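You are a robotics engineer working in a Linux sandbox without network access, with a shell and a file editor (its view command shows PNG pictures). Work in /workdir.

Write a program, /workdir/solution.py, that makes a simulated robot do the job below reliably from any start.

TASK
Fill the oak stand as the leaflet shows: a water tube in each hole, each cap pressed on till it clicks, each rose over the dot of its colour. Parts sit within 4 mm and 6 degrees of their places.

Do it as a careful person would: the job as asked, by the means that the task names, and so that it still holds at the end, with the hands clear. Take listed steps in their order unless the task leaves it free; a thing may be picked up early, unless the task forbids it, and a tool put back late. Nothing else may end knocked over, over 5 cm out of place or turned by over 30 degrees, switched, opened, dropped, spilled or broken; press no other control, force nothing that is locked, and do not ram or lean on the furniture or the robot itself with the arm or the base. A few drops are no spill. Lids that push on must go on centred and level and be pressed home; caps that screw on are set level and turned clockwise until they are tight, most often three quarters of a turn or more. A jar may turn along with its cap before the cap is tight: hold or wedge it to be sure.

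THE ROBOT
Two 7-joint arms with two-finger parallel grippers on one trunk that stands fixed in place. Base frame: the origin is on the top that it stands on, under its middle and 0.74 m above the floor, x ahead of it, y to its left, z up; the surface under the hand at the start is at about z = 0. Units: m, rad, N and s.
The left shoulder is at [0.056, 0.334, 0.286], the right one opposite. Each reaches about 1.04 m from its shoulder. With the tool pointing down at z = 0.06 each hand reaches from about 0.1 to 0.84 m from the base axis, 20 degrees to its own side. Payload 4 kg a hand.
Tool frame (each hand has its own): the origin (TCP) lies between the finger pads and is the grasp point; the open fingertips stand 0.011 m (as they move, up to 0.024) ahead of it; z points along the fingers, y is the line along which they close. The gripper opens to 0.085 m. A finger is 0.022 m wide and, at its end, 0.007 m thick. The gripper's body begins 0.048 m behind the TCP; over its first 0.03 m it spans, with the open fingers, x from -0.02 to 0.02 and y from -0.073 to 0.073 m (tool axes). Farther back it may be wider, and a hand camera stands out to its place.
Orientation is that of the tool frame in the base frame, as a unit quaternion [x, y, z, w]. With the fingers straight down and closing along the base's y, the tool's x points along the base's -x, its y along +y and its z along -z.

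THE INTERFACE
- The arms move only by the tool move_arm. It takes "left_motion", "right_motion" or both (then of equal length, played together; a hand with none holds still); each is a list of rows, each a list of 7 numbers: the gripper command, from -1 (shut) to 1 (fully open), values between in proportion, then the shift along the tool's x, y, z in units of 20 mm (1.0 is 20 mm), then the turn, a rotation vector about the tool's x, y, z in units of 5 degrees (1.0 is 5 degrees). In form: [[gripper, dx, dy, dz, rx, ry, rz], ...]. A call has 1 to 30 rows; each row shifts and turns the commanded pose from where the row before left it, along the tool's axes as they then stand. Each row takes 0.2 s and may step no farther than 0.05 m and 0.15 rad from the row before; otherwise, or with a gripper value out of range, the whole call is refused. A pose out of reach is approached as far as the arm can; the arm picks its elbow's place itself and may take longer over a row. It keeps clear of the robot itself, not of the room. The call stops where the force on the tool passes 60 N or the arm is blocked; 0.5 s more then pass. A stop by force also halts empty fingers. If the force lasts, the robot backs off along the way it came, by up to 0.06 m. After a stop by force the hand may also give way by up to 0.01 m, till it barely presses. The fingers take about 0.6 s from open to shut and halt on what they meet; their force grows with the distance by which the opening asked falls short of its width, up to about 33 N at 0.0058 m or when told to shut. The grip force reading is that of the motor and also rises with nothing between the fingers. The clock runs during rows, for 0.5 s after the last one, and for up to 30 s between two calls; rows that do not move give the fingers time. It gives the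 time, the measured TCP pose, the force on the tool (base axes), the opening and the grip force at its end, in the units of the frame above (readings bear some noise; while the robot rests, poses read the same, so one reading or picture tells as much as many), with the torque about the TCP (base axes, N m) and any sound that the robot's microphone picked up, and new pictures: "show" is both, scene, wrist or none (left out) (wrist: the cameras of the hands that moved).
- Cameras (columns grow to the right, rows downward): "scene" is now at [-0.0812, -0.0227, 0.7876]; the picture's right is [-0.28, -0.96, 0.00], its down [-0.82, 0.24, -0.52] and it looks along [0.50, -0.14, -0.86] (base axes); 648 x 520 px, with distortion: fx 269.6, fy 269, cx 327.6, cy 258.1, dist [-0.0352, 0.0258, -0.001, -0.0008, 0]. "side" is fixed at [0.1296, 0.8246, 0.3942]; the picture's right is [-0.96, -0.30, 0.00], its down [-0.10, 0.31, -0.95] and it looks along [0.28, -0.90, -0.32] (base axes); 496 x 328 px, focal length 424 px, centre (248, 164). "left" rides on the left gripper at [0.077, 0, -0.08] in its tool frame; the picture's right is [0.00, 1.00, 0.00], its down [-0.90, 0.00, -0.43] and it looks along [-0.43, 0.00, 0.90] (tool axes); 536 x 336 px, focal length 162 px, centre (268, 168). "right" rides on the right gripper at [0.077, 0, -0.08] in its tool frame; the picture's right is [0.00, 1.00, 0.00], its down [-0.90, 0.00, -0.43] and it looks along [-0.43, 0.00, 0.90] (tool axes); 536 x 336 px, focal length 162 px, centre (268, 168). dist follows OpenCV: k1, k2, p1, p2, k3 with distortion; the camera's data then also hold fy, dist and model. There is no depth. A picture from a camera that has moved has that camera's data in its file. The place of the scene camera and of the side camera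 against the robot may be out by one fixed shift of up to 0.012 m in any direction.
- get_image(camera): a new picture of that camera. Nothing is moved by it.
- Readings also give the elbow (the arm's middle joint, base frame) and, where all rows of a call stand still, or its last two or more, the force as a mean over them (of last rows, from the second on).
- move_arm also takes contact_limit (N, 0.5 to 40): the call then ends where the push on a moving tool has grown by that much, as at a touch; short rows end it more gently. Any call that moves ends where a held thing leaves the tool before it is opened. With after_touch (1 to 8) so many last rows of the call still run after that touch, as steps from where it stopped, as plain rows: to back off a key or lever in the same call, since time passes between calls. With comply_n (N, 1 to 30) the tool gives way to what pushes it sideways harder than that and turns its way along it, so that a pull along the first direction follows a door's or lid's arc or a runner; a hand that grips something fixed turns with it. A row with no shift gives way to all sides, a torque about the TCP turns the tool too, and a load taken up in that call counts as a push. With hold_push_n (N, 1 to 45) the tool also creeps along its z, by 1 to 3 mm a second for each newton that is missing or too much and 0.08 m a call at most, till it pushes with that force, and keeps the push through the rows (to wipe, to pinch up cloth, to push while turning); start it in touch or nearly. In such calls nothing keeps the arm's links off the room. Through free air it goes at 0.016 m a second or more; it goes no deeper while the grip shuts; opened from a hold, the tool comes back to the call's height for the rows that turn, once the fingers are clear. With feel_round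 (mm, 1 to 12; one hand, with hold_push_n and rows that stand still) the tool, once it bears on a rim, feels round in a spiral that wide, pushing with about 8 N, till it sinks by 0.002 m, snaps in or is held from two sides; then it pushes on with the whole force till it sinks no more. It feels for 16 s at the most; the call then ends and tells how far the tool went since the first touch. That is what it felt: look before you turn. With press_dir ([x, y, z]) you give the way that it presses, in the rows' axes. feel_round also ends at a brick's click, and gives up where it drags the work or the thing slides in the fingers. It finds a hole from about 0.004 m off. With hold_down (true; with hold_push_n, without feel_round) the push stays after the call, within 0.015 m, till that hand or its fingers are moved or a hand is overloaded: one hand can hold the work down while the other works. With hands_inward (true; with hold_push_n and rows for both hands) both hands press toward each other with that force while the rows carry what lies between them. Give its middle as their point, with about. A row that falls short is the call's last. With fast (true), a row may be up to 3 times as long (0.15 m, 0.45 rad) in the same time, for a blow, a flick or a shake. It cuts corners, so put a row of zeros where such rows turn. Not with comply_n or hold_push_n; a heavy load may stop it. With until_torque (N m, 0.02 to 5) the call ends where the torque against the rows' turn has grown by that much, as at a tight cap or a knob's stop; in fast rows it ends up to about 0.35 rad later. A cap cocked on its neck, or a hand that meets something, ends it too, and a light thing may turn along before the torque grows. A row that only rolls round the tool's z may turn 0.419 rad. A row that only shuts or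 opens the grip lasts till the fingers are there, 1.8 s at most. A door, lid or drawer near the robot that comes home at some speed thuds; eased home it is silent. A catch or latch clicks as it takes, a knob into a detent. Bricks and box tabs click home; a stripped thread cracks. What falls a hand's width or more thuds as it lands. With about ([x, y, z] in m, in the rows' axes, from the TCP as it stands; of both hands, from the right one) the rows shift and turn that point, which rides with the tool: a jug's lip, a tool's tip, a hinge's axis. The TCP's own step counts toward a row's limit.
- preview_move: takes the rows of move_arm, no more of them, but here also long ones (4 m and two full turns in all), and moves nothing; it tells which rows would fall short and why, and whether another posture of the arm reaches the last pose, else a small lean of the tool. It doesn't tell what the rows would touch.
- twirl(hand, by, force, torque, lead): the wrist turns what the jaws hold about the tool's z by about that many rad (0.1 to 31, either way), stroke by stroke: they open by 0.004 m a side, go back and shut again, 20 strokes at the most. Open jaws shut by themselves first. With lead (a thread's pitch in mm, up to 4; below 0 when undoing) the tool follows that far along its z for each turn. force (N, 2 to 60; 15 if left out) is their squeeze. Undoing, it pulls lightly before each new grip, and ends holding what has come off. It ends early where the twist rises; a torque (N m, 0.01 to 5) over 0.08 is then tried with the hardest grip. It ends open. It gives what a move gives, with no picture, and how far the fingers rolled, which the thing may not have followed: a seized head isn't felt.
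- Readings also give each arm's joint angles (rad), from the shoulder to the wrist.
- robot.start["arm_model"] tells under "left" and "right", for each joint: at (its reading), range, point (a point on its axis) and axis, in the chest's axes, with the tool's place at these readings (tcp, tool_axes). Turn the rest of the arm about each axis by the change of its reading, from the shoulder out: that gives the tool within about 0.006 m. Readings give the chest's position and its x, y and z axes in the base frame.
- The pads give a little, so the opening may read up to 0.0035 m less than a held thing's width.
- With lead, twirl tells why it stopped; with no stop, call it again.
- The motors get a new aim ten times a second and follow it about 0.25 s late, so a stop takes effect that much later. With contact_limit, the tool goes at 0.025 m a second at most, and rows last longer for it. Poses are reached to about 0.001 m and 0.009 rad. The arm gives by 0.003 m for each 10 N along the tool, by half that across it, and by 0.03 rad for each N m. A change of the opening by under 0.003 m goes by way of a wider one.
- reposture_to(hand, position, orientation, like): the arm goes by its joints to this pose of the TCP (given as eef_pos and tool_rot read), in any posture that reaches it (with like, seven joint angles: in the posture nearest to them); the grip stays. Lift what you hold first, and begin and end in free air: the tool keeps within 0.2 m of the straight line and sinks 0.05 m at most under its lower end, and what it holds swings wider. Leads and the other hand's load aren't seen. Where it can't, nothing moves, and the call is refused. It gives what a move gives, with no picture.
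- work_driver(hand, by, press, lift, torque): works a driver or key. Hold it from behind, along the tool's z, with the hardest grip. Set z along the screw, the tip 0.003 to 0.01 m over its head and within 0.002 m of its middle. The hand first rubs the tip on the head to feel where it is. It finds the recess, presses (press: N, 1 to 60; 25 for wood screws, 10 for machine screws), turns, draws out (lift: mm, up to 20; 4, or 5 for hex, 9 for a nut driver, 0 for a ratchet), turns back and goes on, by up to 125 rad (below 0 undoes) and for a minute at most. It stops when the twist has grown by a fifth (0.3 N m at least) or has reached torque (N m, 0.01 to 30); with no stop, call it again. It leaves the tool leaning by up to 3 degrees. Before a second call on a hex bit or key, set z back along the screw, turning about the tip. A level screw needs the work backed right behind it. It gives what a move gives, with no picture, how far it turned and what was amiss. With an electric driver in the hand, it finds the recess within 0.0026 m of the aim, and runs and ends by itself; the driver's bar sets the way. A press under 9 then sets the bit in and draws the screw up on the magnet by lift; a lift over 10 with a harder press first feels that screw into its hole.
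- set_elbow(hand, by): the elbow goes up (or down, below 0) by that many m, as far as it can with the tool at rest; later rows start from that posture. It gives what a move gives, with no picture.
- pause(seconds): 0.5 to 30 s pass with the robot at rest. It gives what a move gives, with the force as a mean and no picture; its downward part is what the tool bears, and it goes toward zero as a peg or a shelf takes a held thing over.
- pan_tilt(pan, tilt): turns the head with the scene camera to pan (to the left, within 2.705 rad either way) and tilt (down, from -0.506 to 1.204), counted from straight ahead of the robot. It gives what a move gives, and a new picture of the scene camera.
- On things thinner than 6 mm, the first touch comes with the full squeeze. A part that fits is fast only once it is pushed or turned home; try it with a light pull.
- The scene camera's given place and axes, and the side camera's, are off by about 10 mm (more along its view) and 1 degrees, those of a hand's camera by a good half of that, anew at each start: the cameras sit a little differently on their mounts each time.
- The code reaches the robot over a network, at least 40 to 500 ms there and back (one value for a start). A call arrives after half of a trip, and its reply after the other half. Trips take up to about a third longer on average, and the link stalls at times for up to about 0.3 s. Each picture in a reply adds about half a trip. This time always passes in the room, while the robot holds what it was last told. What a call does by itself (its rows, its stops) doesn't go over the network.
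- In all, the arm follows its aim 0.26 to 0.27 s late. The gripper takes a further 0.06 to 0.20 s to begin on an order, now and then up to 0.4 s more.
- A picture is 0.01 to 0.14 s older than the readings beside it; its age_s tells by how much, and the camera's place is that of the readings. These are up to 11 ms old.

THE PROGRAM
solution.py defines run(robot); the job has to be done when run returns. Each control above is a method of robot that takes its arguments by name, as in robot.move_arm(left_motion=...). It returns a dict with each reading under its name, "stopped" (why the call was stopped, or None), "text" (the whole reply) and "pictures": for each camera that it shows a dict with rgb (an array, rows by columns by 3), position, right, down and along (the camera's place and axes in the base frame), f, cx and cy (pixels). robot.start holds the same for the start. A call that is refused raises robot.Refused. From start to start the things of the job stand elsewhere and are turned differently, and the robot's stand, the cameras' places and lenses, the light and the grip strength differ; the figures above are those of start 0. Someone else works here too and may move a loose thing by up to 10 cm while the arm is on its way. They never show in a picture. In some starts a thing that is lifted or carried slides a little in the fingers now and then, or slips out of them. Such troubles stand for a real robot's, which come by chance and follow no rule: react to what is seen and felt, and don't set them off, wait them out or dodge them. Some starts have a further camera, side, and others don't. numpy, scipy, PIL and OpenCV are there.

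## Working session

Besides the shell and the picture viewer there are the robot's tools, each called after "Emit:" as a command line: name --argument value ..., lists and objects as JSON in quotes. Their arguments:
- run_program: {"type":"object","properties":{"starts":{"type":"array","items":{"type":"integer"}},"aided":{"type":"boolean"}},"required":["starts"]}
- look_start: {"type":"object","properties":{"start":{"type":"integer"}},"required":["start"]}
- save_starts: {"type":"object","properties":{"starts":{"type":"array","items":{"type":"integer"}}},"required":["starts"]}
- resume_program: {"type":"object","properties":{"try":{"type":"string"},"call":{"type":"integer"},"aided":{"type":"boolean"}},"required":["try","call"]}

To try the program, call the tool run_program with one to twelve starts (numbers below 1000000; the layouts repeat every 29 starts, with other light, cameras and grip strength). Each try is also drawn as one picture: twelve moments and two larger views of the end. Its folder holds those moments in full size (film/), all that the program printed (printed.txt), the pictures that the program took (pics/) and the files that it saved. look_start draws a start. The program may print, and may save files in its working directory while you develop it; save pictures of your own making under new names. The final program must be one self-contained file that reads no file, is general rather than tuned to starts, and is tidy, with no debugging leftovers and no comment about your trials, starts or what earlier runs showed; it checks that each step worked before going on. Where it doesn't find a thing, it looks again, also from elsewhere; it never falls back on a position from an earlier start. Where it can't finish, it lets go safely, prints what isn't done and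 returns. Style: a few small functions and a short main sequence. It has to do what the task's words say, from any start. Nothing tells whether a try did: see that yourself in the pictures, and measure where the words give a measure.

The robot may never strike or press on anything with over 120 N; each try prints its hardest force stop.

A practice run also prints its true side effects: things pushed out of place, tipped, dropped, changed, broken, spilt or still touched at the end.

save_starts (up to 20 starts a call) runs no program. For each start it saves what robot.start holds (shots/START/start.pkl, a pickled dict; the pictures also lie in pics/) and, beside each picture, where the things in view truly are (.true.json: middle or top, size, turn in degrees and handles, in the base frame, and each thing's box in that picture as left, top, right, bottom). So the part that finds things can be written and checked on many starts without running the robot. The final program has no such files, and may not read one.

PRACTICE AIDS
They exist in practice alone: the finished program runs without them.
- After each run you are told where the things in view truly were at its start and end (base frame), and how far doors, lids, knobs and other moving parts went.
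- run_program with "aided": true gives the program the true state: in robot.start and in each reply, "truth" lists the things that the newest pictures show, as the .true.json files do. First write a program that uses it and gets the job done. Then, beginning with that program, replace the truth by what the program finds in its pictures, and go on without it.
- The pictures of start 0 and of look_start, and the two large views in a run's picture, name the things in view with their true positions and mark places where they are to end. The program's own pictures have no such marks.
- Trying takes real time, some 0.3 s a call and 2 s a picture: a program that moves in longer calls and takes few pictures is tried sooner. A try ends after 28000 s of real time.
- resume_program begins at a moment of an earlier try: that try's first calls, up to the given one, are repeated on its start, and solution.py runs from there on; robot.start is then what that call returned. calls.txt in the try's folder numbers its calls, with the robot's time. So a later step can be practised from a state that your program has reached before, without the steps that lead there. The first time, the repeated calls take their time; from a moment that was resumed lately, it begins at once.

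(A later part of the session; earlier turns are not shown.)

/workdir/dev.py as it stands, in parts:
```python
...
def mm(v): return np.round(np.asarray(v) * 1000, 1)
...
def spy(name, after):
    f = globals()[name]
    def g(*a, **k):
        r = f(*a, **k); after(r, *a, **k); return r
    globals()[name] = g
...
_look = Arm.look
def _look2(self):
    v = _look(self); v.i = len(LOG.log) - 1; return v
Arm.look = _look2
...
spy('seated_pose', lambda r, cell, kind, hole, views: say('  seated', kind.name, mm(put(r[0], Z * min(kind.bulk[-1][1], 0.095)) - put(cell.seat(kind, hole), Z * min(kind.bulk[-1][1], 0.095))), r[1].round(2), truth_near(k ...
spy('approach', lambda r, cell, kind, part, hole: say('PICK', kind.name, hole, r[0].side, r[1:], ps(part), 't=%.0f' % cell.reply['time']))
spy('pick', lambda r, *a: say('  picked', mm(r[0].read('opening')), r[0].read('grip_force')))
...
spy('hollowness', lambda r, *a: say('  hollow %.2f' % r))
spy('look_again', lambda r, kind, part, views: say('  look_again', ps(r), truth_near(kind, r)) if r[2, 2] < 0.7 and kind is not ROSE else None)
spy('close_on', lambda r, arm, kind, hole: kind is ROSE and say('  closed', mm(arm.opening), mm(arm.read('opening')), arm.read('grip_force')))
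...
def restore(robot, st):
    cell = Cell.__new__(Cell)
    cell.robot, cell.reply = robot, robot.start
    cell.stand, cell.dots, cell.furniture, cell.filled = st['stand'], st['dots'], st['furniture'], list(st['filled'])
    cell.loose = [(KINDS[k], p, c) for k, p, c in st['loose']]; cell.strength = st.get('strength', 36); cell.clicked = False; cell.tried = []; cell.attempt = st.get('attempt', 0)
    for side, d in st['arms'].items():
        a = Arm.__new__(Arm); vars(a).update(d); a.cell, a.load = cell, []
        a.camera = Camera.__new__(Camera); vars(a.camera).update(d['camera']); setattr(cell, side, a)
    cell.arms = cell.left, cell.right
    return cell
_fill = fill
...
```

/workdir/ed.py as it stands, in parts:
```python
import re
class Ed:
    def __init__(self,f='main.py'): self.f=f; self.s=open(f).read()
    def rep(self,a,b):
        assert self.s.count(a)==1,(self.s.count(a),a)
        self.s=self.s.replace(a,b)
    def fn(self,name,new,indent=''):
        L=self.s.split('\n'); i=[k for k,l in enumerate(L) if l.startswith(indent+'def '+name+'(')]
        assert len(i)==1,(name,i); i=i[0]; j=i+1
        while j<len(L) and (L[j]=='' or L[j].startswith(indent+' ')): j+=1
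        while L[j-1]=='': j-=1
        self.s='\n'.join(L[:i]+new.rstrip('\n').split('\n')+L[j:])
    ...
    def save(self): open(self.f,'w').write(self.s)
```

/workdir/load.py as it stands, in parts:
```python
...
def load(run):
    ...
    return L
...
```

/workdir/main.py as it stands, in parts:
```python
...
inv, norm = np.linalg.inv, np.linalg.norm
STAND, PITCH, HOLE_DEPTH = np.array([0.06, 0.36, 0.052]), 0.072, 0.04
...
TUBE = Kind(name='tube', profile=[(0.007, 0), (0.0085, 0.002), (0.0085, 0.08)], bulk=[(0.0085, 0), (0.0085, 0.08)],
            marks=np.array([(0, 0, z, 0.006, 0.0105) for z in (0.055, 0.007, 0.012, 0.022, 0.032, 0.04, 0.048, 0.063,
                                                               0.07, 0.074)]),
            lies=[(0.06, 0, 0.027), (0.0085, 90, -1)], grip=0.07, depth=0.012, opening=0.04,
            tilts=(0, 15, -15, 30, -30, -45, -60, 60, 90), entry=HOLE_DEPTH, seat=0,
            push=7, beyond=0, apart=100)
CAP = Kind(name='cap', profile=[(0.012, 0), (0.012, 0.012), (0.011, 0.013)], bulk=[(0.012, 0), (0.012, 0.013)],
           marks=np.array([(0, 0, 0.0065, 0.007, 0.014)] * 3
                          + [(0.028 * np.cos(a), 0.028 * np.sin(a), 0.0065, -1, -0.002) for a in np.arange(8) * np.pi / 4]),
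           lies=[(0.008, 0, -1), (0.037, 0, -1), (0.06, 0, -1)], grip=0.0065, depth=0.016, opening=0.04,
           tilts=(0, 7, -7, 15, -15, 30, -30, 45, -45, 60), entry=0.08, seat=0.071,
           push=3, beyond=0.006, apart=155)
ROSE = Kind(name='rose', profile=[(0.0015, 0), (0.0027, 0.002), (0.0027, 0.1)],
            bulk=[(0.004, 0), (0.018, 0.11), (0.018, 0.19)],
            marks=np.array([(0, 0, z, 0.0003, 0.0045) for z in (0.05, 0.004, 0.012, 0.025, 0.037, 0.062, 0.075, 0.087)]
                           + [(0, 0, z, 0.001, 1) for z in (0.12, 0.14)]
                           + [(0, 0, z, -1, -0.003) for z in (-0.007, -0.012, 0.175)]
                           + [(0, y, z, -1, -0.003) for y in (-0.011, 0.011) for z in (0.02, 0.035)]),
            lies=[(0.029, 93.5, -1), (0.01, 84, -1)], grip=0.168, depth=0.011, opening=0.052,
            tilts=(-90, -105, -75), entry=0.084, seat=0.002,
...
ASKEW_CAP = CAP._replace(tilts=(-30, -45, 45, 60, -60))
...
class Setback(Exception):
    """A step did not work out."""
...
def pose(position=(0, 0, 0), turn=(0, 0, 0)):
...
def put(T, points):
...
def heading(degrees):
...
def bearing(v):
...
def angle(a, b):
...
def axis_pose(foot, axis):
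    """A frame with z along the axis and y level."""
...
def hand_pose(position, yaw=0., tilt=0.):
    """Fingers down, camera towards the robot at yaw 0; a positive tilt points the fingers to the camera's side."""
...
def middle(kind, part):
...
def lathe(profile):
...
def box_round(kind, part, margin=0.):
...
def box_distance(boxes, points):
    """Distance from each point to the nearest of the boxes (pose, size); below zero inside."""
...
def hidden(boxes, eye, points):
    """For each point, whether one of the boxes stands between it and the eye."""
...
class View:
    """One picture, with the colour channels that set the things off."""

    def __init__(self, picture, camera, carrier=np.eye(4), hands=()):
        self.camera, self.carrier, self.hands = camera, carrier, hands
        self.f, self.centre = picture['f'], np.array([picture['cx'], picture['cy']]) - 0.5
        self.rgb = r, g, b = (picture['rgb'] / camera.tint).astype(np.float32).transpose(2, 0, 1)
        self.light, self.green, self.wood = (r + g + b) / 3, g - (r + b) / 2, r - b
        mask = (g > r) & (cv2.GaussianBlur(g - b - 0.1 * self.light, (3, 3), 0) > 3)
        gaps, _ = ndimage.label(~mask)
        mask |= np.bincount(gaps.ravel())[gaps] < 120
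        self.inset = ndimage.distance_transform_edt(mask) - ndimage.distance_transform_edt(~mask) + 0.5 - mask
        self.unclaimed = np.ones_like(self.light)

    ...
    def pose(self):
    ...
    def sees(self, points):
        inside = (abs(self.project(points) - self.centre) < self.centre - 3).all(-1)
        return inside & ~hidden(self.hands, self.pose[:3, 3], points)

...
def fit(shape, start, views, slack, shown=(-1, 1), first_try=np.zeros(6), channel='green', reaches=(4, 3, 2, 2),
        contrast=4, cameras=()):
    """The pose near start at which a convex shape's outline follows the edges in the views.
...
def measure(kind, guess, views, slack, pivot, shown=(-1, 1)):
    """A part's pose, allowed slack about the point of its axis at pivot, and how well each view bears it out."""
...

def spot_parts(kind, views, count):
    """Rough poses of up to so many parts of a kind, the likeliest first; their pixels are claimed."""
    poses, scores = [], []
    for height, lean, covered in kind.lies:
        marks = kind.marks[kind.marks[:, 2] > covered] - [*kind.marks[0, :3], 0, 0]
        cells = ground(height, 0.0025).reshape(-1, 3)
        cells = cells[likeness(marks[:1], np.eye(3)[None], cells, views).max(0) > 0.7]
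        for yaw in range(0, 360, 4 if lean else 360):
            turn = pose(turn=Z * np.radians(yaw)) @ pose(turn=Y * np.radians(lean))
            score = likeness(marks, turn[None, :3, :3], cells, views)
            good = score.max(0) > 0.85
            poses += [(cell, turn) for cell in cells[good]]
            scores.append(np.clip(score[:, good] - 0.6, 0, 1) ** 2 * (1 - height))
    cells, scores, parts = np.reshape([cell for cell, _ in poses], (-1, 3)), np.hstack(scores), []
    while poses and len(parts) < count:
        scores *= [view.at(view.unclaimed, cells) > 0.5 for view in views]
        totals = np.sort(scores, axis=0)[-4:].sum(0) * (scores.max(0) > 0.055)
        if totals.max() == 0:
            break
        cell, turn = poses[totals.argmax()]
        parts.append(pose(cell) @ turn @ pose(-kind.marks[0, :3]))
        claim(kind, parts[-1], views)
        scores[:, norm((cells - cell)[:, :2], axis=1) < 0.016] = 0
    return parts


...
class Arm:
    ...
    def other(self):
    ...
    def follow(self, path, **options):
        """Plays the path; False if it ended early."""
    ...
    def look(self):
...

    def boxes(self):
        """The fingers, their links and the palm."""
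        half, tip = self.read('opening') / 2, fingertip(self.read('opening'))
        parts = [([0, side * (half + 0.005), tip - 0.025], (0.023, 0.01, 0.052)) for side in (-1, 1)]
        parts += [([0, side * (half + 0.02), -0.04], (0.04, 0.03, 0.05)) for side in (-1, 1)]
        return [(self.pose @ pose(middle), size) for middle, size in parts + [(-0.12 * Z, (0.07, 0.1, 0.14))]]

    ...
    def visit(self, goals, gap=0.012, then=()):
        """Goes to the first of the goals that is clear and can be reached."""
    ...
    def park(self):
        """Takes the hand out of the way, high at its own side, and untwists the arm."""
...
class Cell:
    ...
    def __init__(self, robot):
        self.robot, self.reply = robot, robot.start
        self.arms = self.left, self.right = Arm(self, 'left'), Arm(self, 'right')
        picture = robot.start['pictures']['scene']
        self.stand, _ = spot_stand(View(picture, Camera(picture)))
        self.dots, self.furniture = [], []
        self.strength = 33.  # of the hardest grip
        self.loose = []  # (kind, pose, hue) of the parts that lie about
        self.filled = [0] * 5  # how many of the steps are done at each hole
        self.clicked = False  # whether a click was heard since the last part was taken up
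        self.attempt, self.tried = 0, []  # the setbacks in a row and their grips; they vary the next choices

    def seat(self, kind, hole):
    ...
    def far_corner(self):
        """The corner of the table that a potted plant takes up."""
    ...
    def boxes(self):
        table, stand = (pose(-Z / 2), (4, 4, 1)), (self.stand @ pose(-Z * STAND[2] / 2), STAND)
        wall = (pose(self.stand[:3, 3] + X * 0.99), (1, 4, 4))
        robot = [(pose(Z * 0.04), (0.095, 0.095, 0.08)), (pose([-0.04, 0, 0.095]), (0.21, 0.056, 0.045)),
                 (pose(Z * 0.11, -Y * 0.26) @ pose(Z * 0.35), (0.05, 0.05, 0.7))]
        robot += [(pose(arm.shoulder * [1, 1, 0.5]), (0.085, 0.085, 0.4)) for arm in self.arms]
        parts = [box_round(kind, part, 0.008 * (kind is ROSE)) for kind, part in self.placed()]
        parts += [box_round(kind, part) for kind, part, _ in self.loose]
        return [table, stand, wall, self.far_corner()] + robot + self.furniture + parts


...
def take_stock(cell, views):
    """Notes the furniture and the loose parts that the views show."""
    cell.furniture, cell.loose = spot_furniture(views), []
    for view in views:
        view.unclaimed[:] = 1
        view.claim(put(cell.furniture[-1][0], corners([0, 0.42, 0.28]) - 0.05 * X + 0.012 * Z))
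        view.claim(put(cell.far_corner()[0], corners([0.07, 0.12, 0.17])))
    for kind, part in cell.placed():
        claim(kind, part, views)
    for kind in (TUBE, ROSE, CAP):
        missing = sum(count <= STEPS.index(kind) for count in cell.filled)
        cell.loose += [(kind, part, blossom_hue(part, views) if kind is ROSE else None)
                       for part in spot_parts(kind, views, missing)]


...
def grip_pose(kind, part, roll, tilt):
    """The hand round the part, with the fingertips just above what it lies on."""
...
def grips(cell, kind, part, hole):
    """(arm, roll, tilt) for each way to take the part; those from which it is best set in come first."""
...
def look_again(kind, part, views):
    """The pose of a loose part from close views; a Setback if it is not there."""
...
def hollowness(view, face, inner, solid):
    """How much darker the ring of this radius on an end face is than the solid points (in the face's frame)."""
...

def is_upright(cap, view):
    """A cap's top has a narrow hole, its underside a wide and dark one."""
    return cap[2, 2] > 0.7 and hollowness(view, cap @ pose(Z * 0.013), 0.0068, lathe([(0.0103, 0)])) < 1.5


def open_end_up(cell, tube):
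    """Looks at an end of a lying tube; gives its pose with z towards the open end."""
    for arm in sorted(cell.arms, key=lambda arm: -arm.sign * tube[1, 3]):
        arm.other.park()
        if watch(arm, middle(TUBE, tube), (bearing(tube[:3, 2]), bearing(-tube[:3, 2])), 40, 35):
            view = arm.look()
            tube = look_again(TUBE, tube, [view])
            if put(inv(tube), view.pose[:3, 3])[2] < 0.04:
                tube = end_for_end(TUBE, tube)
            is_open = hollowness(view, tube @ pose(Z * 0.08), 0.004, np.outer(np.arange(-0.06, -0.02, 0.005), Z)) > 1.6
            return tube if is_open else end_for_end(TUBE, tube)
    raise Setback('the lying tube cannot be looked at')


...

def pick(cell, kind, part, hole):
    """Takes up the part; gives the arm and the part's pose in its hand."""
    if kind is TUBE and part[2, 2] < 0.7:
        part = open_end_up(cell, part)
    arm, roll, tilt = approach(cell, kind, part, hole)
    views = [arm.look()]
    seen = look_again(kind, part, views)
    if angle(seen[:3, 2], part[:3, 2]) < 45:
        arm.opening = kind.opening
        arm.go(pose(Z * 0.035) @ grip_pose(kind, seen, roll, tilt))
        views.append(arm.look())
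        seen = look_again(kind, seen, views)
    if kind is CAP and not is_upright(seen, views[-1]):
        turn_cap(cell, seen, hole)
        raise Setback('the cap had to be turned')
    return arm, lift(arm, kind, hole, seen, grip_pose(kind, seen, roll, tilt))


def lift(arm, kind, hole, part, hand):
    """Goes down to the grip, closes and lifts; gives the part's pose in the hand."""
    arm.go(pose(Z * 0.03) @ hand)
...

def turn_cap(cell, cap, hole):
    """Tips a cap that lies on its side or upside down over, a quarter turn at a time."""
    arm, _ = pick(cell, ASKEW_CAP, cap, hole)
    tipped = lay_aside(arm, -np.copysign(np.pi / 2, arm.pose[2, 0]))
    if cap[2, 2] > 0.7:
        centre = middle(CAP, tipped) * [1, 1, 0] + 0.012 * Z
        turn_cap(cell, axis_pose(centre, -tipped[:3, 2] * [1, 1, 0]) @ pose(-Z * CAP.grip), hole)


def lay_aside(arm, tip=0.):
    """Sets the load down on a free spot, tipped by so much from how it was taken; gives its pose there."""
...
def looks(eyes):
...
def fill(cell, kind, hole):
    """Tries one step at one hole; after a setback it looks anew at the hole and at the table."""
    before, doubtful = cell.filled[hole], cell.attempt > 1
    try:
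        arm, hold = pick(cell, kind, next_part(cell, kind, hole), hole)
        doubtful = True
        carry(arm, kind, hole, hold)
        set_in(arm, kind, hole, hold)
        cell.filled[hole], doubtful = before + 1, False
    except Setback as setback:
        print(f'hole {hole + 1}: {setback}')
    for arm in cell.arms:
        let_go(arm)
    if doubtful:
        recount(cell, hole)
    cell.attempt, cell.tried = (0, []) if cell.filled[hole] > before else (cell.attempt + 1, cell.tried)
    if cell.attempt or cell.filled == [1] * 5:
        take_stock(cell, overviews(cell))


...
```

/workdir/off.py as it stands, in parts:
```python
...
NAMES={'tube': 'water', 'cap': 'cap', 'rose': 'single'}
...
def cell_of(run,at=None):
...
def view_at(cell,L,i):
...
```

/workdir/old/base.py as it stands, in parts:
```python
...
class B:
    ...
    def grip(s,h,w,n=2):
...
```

View /workdir/v/a.png

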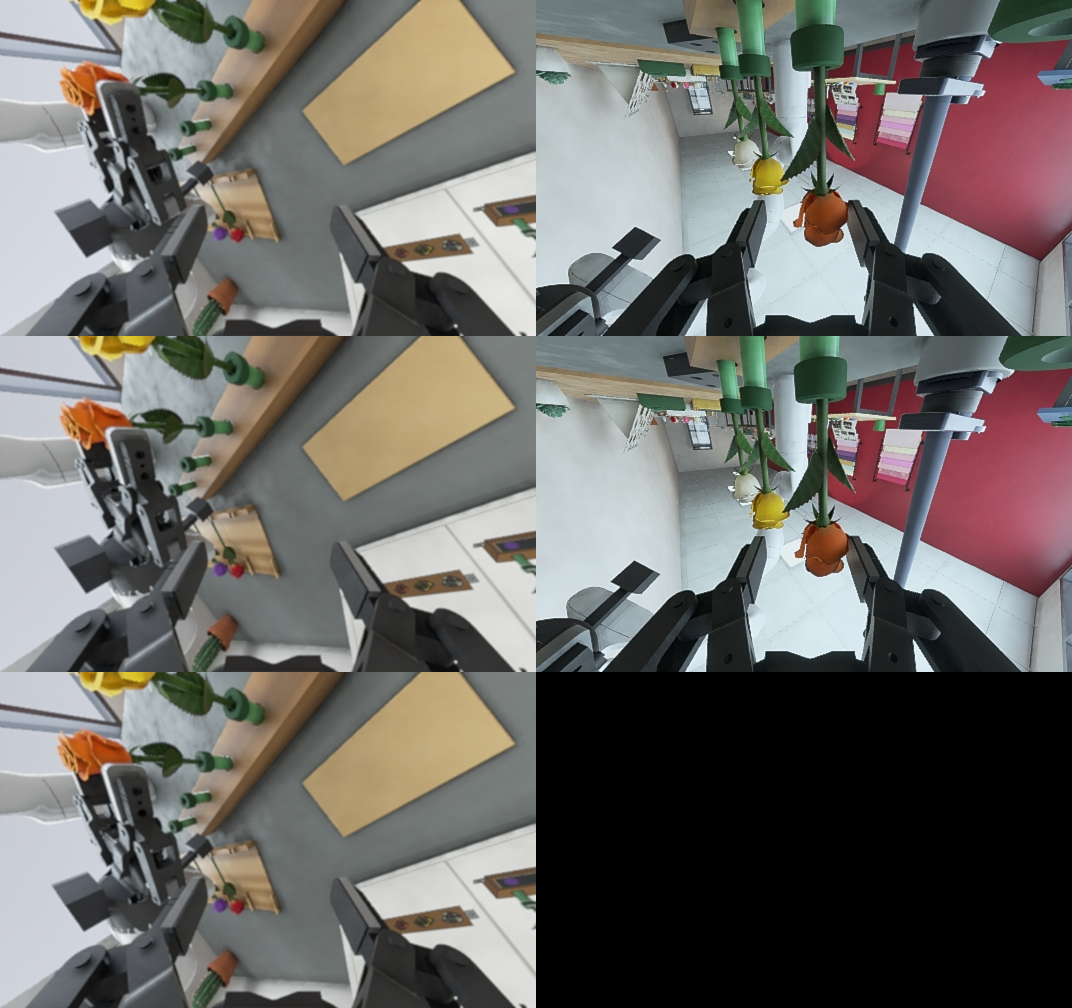

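```bash
cd /workdir && cp main.py old/main_037.py && cat > e3.py <<'E'
from ed import Ed
e=Ed()
e.rep("carrier=np.eye(4), hands=()):\n        self.camera, self.carrier, self.hands = camera, carrier, hands",
      "carrier=np.eye(4), screens=()):\n        self.camera, self.carrier, self.screens = camera, carrier, screens")
e.rep("~hidden(self.hands,","~hidden(self.screens,")
e.fn('look','''    def look(self, screens=()):
        self.follow([self.pose], show='wrist')
        screens = [*screens, *self.boxes(), *self.other.boxes()]
        return View(self.cell.reply['pictures'][self.side], self.camera, self.pose, screens)
''','    ')
e.rep('''    def boxes(self):
        table, stand = (pose(-Z / 2), (4, 4, 1)), (self.stand @ pose(-Z * STAND[2] / 2), STAND)
        wall = (pose(self.stand[:3, 3] + X * 0.99), (1, 4, 4))
''','''    def screens(self):
        """What may hide a loose part: the stand, the parts in it and the tube block."""
        parts = [box_round(kind, part, 0.008 * (kind is ROSE)) for kind, part in self.placed()]
        return [(self.stand @ pose(-Z * STAND[2] / 2), STAND)] + parts + self.furniture[:1]

    def boxes(self):
        table, wall = (pose(-Z / 2), (4, 4, 1)), (pose(self.stand[:3, 3] + X * 0.99), (1, 4, 4))
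''')
e.rep('''        parts = [box_round(kind, part, 0.008 * (kind is ROSE)) for kind, part in self.placed()]
        parts += [box_round(kind, part) for kind, part, _ in self.loose]
        return [table, stand, wall, self.far_corner()] + robot + self.furniture + parts
''','''        loose = [box_round(kind, part) for kind, part, _ in self.loose]
        return [table, wall, self.far_corner()] + robot + self.screens() + self.furniture[1:] + loose
''')
e.rep("""        self.attempt, self.tried = 0, []  # the setbacks in a row and their grips; they vary the next choices
""","""        self.attempt, self.tried, self.vain = 0, [], []  # the setbacks in a row, their grips and their empty spots
""")
e.rep("""    cell.attempt, cell.tried = (0, []) if cell.filled[hole] > before else (cell.attempt + 1, cell.tried)
""","""    cell.attempt += 1
    if cell.filled[hole] > before:
        cell.attempt, cell.tried, cell.vain = 0, [], []
""")
e.rep("""lies=[(0.029, 93.5, -1), (0.01, 84, -1)], grip""","""lies=[(0.029, 93.5, -1), (0.01, 84, -1), (0.02, 72, -1), (0.05, 104, -1), (0.07, 114, -1)],
            grip""")
e.rep("def spot_parts(kind, views, count):","def spot_parts(kind, views, count, vain=()):")
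e.rep("""    while poses and len(parts) < count:
""","""    for spot in vain:
        scores[:, norm((cells - spot)[:, :2], axis=1) < 0.02] *= 0.4
    while poses and len(parts) < count:
""")
e.rep("(scores.max(0) > 0.055)","(scores.max(0) > 0.055 * 0.4 ** len(vain))")
e.rep("for part in spot_parts(kind, views, missing)]","for part in spot_parts(kind, views, missing, [spot for of, spot in cell.vain if of is kind])]")
e.fn('look_again','''def look_again(cell, kind, part, views):
    """The pose of a loose part from one or two close views; a Setback if it is not there."""
    upright, on_rest = part[2, 2] > 0.7, kind is ROSE and abs(angle(part[:3, 2], Z) - kind.lies[0][1]) < 1
    depth = len(views) > 1 and not (on_rest and cell.attempt < 2)
    slack = (0.005, 0.005, 0.0015 * depth, 0, 0, 0) if upright else (0.004 * depth, 0.005, 0.008, 0.06, 0.04 * depth, 0)
    found, shares = measure(kind, part, views, slack, kind.marks[0, 2], (kind.lies[0][2] if upright else -1, 0.095))
    if kind is CAP and len(views) == 1:
        centre = pose(middle(CAP, found) + 0.0055 * Z)
        on_side = [fit(lathe(CAP.profile) - Z * 0.0065, centre @ axis_pose(0, heading(yaw)), views,
                       (0.0005, 0.004, 0.004, 0.3, 0, 0)) for yaw in range(0, 180, 30)]
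        found, shares = max([(found, shares)] + [(T @ pose(-Z * 0.0065), met - 0.1) for T, met in on_side],
                            key=lambda result: result[1].sum())
    placed = [box_round(*item, 0.002) for item in cell.placed()]
    if shares[-1] < 0.55 or abs(found[2, 3] - part[2, 3]) > (0.01 if kind.name == 'cap' and upright == (found[2, 2] > 0.7) else 0.03) \\
            or box_distance(placed, middle(kind, found)) < 0:
        cell.vain.append((kind, put(part, kind.marks[0, :3])))
        raise Setback(f'the {kind.name} is not where it was seen')
    return found
''')
e.fn('is_upright','''def is_upright(cap, views):
    """A cap's top has a narrow hole, its underside a wide and dark one."""
    top, ring = cap @ pose(Z * 0.013), lathe([(0.0103, 0)])
    view = max(views[::-1], key=lambda view: view.sees(put(top, ring)).all())
    return cap[2, 2] > 0.7 and hollowness(view, top, 0.0068, ring) < 1.5
''')
e.rep("            view = arm.look()\n            tube = look_again(TUBE, tube, [view])","            view = arm.look(cell.screens())\n            tube = look_again(cell, TUBE, tube, [view])")
e.fn('approach','''def lookouts(arm, kind, part, hand):
    """Poses near the grip from which the hand's camera sees the part: a cap from straight above, others from aside."""
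    centre = middle(kind, part)
    if kind.name == 'cap':
        poses = [hand_pose(centre + Z * height, bearing(-hand[:3, 0]) + turn) @ pose(-X * 0.07)
                 for turn in (0, 45, -45, 90, -90, 135, -135, 180) for height in (0.12, 0.16)]
    else:
        over = pose((centre - put(part, Z * kind.grip)) * [1, 1, 0] + 0.1 * Z) @ hand
        poses = [over @ pose([-back, aside, 0]) for back in (0, 0.05) for aside in (0.035, -0.035, 0)]
    return [T for T in poses if not hidden(arm.cell.screens(), (T @ arm.camera.mount)[:3, 3], centre)]


def approach(cell, kind, part, hole):
    """Brings a hand over the part to look at it; gives the arm and the roll and tilt of its grip."""
    for arm, roll, tilt in grips(cell, kind, part, hole)[:20]:
        arm.other.park()
        hand = grip_pose(kind, part, roll, tilt)
        if arm.visit(lookouts(arm, kind, part, hand), 0.005, [pose(Z * 0.035) @ hand, hand]):
            cell.tried.append((arm, roll, tilt))
            return arm, roll, tilt
    raise Setback(f'the {kind.name} cannot be reached')
''')
e.fn('pick','''def pick(cell, kind, part, hole):
    """Takes up the part; gives the arm and the part's pose in its hand."""
    if kind is TUBE and part[2, 2] < 0.7:
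        part = open_end_up(cell, part)
    arm, roll, tilt = approach(cell, kind, part, hole)
    views = [arm.look(cell.screens())]
    seen = look_again(cell, kind, part, views)
    if angle(seen[:3, 2], part[:3, 2]) < 45:
        arm.opening = kind.opening
        if not arm.visit([pose(Z * rise) @ grip_pose(kind, seen, roll, tilt) for rise in (0.035, 0.06)], -0.003):
            raise Setback(f'the {kind.name} cannot be reached')
        view = arm.look(cell.screens())
        if view.sees(middle(kind, seen)):
            views.append(view)
            seen = look_again(cell, kind, seen, views)
    if kind is CAP and not is_upright(seen, views):
        turn_cap(cell, seen, hole)
        raise Setback('the cap had to be turned')
    return arm, lift(arm, kind, hole, seen, grip_pose(kind, seen, roll, tilt))
''')
e.fn('turn_cap','''def turn_cap(cell, cap, hole):
    """Tips a cap that lies on its side or upside down over, a quarter turn at a time, or first moves it into the open."""
    if not grips(cell, ASKEW_CAP, cap, hole):
        cap = lay_aside(pick(cell, CAP._replace(tilts=(0, 15, -15, 75, -75, 90)), cap, hole)[0])
    arm, _ = pick(cell, ASKEW_CAP, cap, hole)
    tipped = lay_aside(arm, -np.copysign(np.pi / 2, arm.pose[2, 0]))
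    if cap[2, 2] > 0.7:
        centre = middle(CAP, tipped) * [1, 1, 0] + 0.012 * Z
        turn_cap(cell, axis_pose(centre, -tipped[:3, 2] * [1, 1, 0]) @ pose(-Z * CAP.grip), hole)
''')
e.save()
d=Ed('dev.py')
d.rep("cell.tried = [];","cell.tried = []; cell.vain = [];")
d.rep("def _look2(self):\n    v = _look(self)","def _look2(self, *a):\n    v = _look(self, *a)")
d.rep("spy('look_again', lambda r, kind, part, views:","spy('look_again', lambda r, cell, kind, part, views:")
d.save()
o=Ed('off.py'); o.rep("    cell.arms = cell.left, cell.right\n","    cell.arms = cell.left, cell.right; cell.attempt=st.get('attempt',0); cell.tried=[]; cell.vain=[]\n"); o.save()
E
python3 e3.py && cat > t_stock.py <<'E'
from off import *
import sys,main
def stock(run,end):
    L=load(run); cell=cell_of(run,end); vs=[view_at(cell,L,i) for i in looks(L,end-22,end)[-6:]]
    t=time.process_time(); take_stock(cell,vs); t=time.process_time()-t
    tr={}
    for v in vs:
        for x in L[v.i][2].get('truth') or []: tr[(x['name'],*np.round(x['centre'],3))]=x
    out=[]
    for k,p,c in cell.loose:
        ts=[x for x in tr.values() if NAMES[k.name] in x['name']]; m=middle(k,p); x=min(ts,key=lambda x:norm(x['centre']-m))
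        if norm(x['centre']-m)>0.011 or abs(angle(p[:3,2],Z)-x['tilt'])>4: out.append(f"{k.name}{np.rint(m*1000).astype(int).tolist()} lean {angle(p[:3,2],Z):.0f}@{bearing(p[:3,2]):.0f} err {mm(m-x['centre']).round()} true {x['tilt']}@{x['yaw']+90}")
    print(run,end,len(cell.loose),'%.0fs'%t,*out,flush=True)
    return cell,vs
if __name__=='__main__':
    for run in sys.argv[1:]:
        for l in open(f'runs/{run}/out.txt'):
            if ' STOCK ' in l and int(l.split()[0])>70: stock(run,int(l.split()[0]))
E
python3 t_stock.py 037_start2
```

```text
037_start2 136 14 23s
037_start2 236 12 20s tube[303, 157, 45] lean 0@0 err [38. 42. -7.] true 0@45.0
037_start2 288 11 18s tube[303, 155, 45] lean 0@0 err [38. 40. -7.] true 0@45.0
037_start2 315 11 21s
037_start2 365 10 21s
037_start2 409 10 19s
037_start2 526 8 18s
037_start2 595 7 17s cap[313, 10, 8] lean 0@0 err [ 2. -2. -3.] true 90@22.0
037_start2 621 7 21s cap[313, 7, 8] lean 0@0 err [ 2. -4. -3.] true 90@22.0
037_start2 672 6 18s cap[313, 10, 8] lean 0@0 err [ 2. -2. -3.] true 90@22.0
037_start2 697 6 19s cap[313, 10, 8] lean 0@0 err [ 2. -2. -3.] true 90@22.0
037_start2 732 6 19s cap[313, 10, 8] lean 0@0 err [ 2. -2. -3.] true 90@22.0
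037_start2 831 5 17s
037_start2 863 6 20s cap[375, -13, 8] lean 0@0 err [ 1. -0. -3.] true 90@-2.0
037_start2 912 6 19s
037_start2 1015 4 17s
037_start2 1048 4 18s
037_start2 1182 2 12s
037_start2 1210 2 14s
037_start2 1238 2 15s
037_start2 1265 2 12s
037_start2 1293 2 15s
037_start2 1320 2 14s
```

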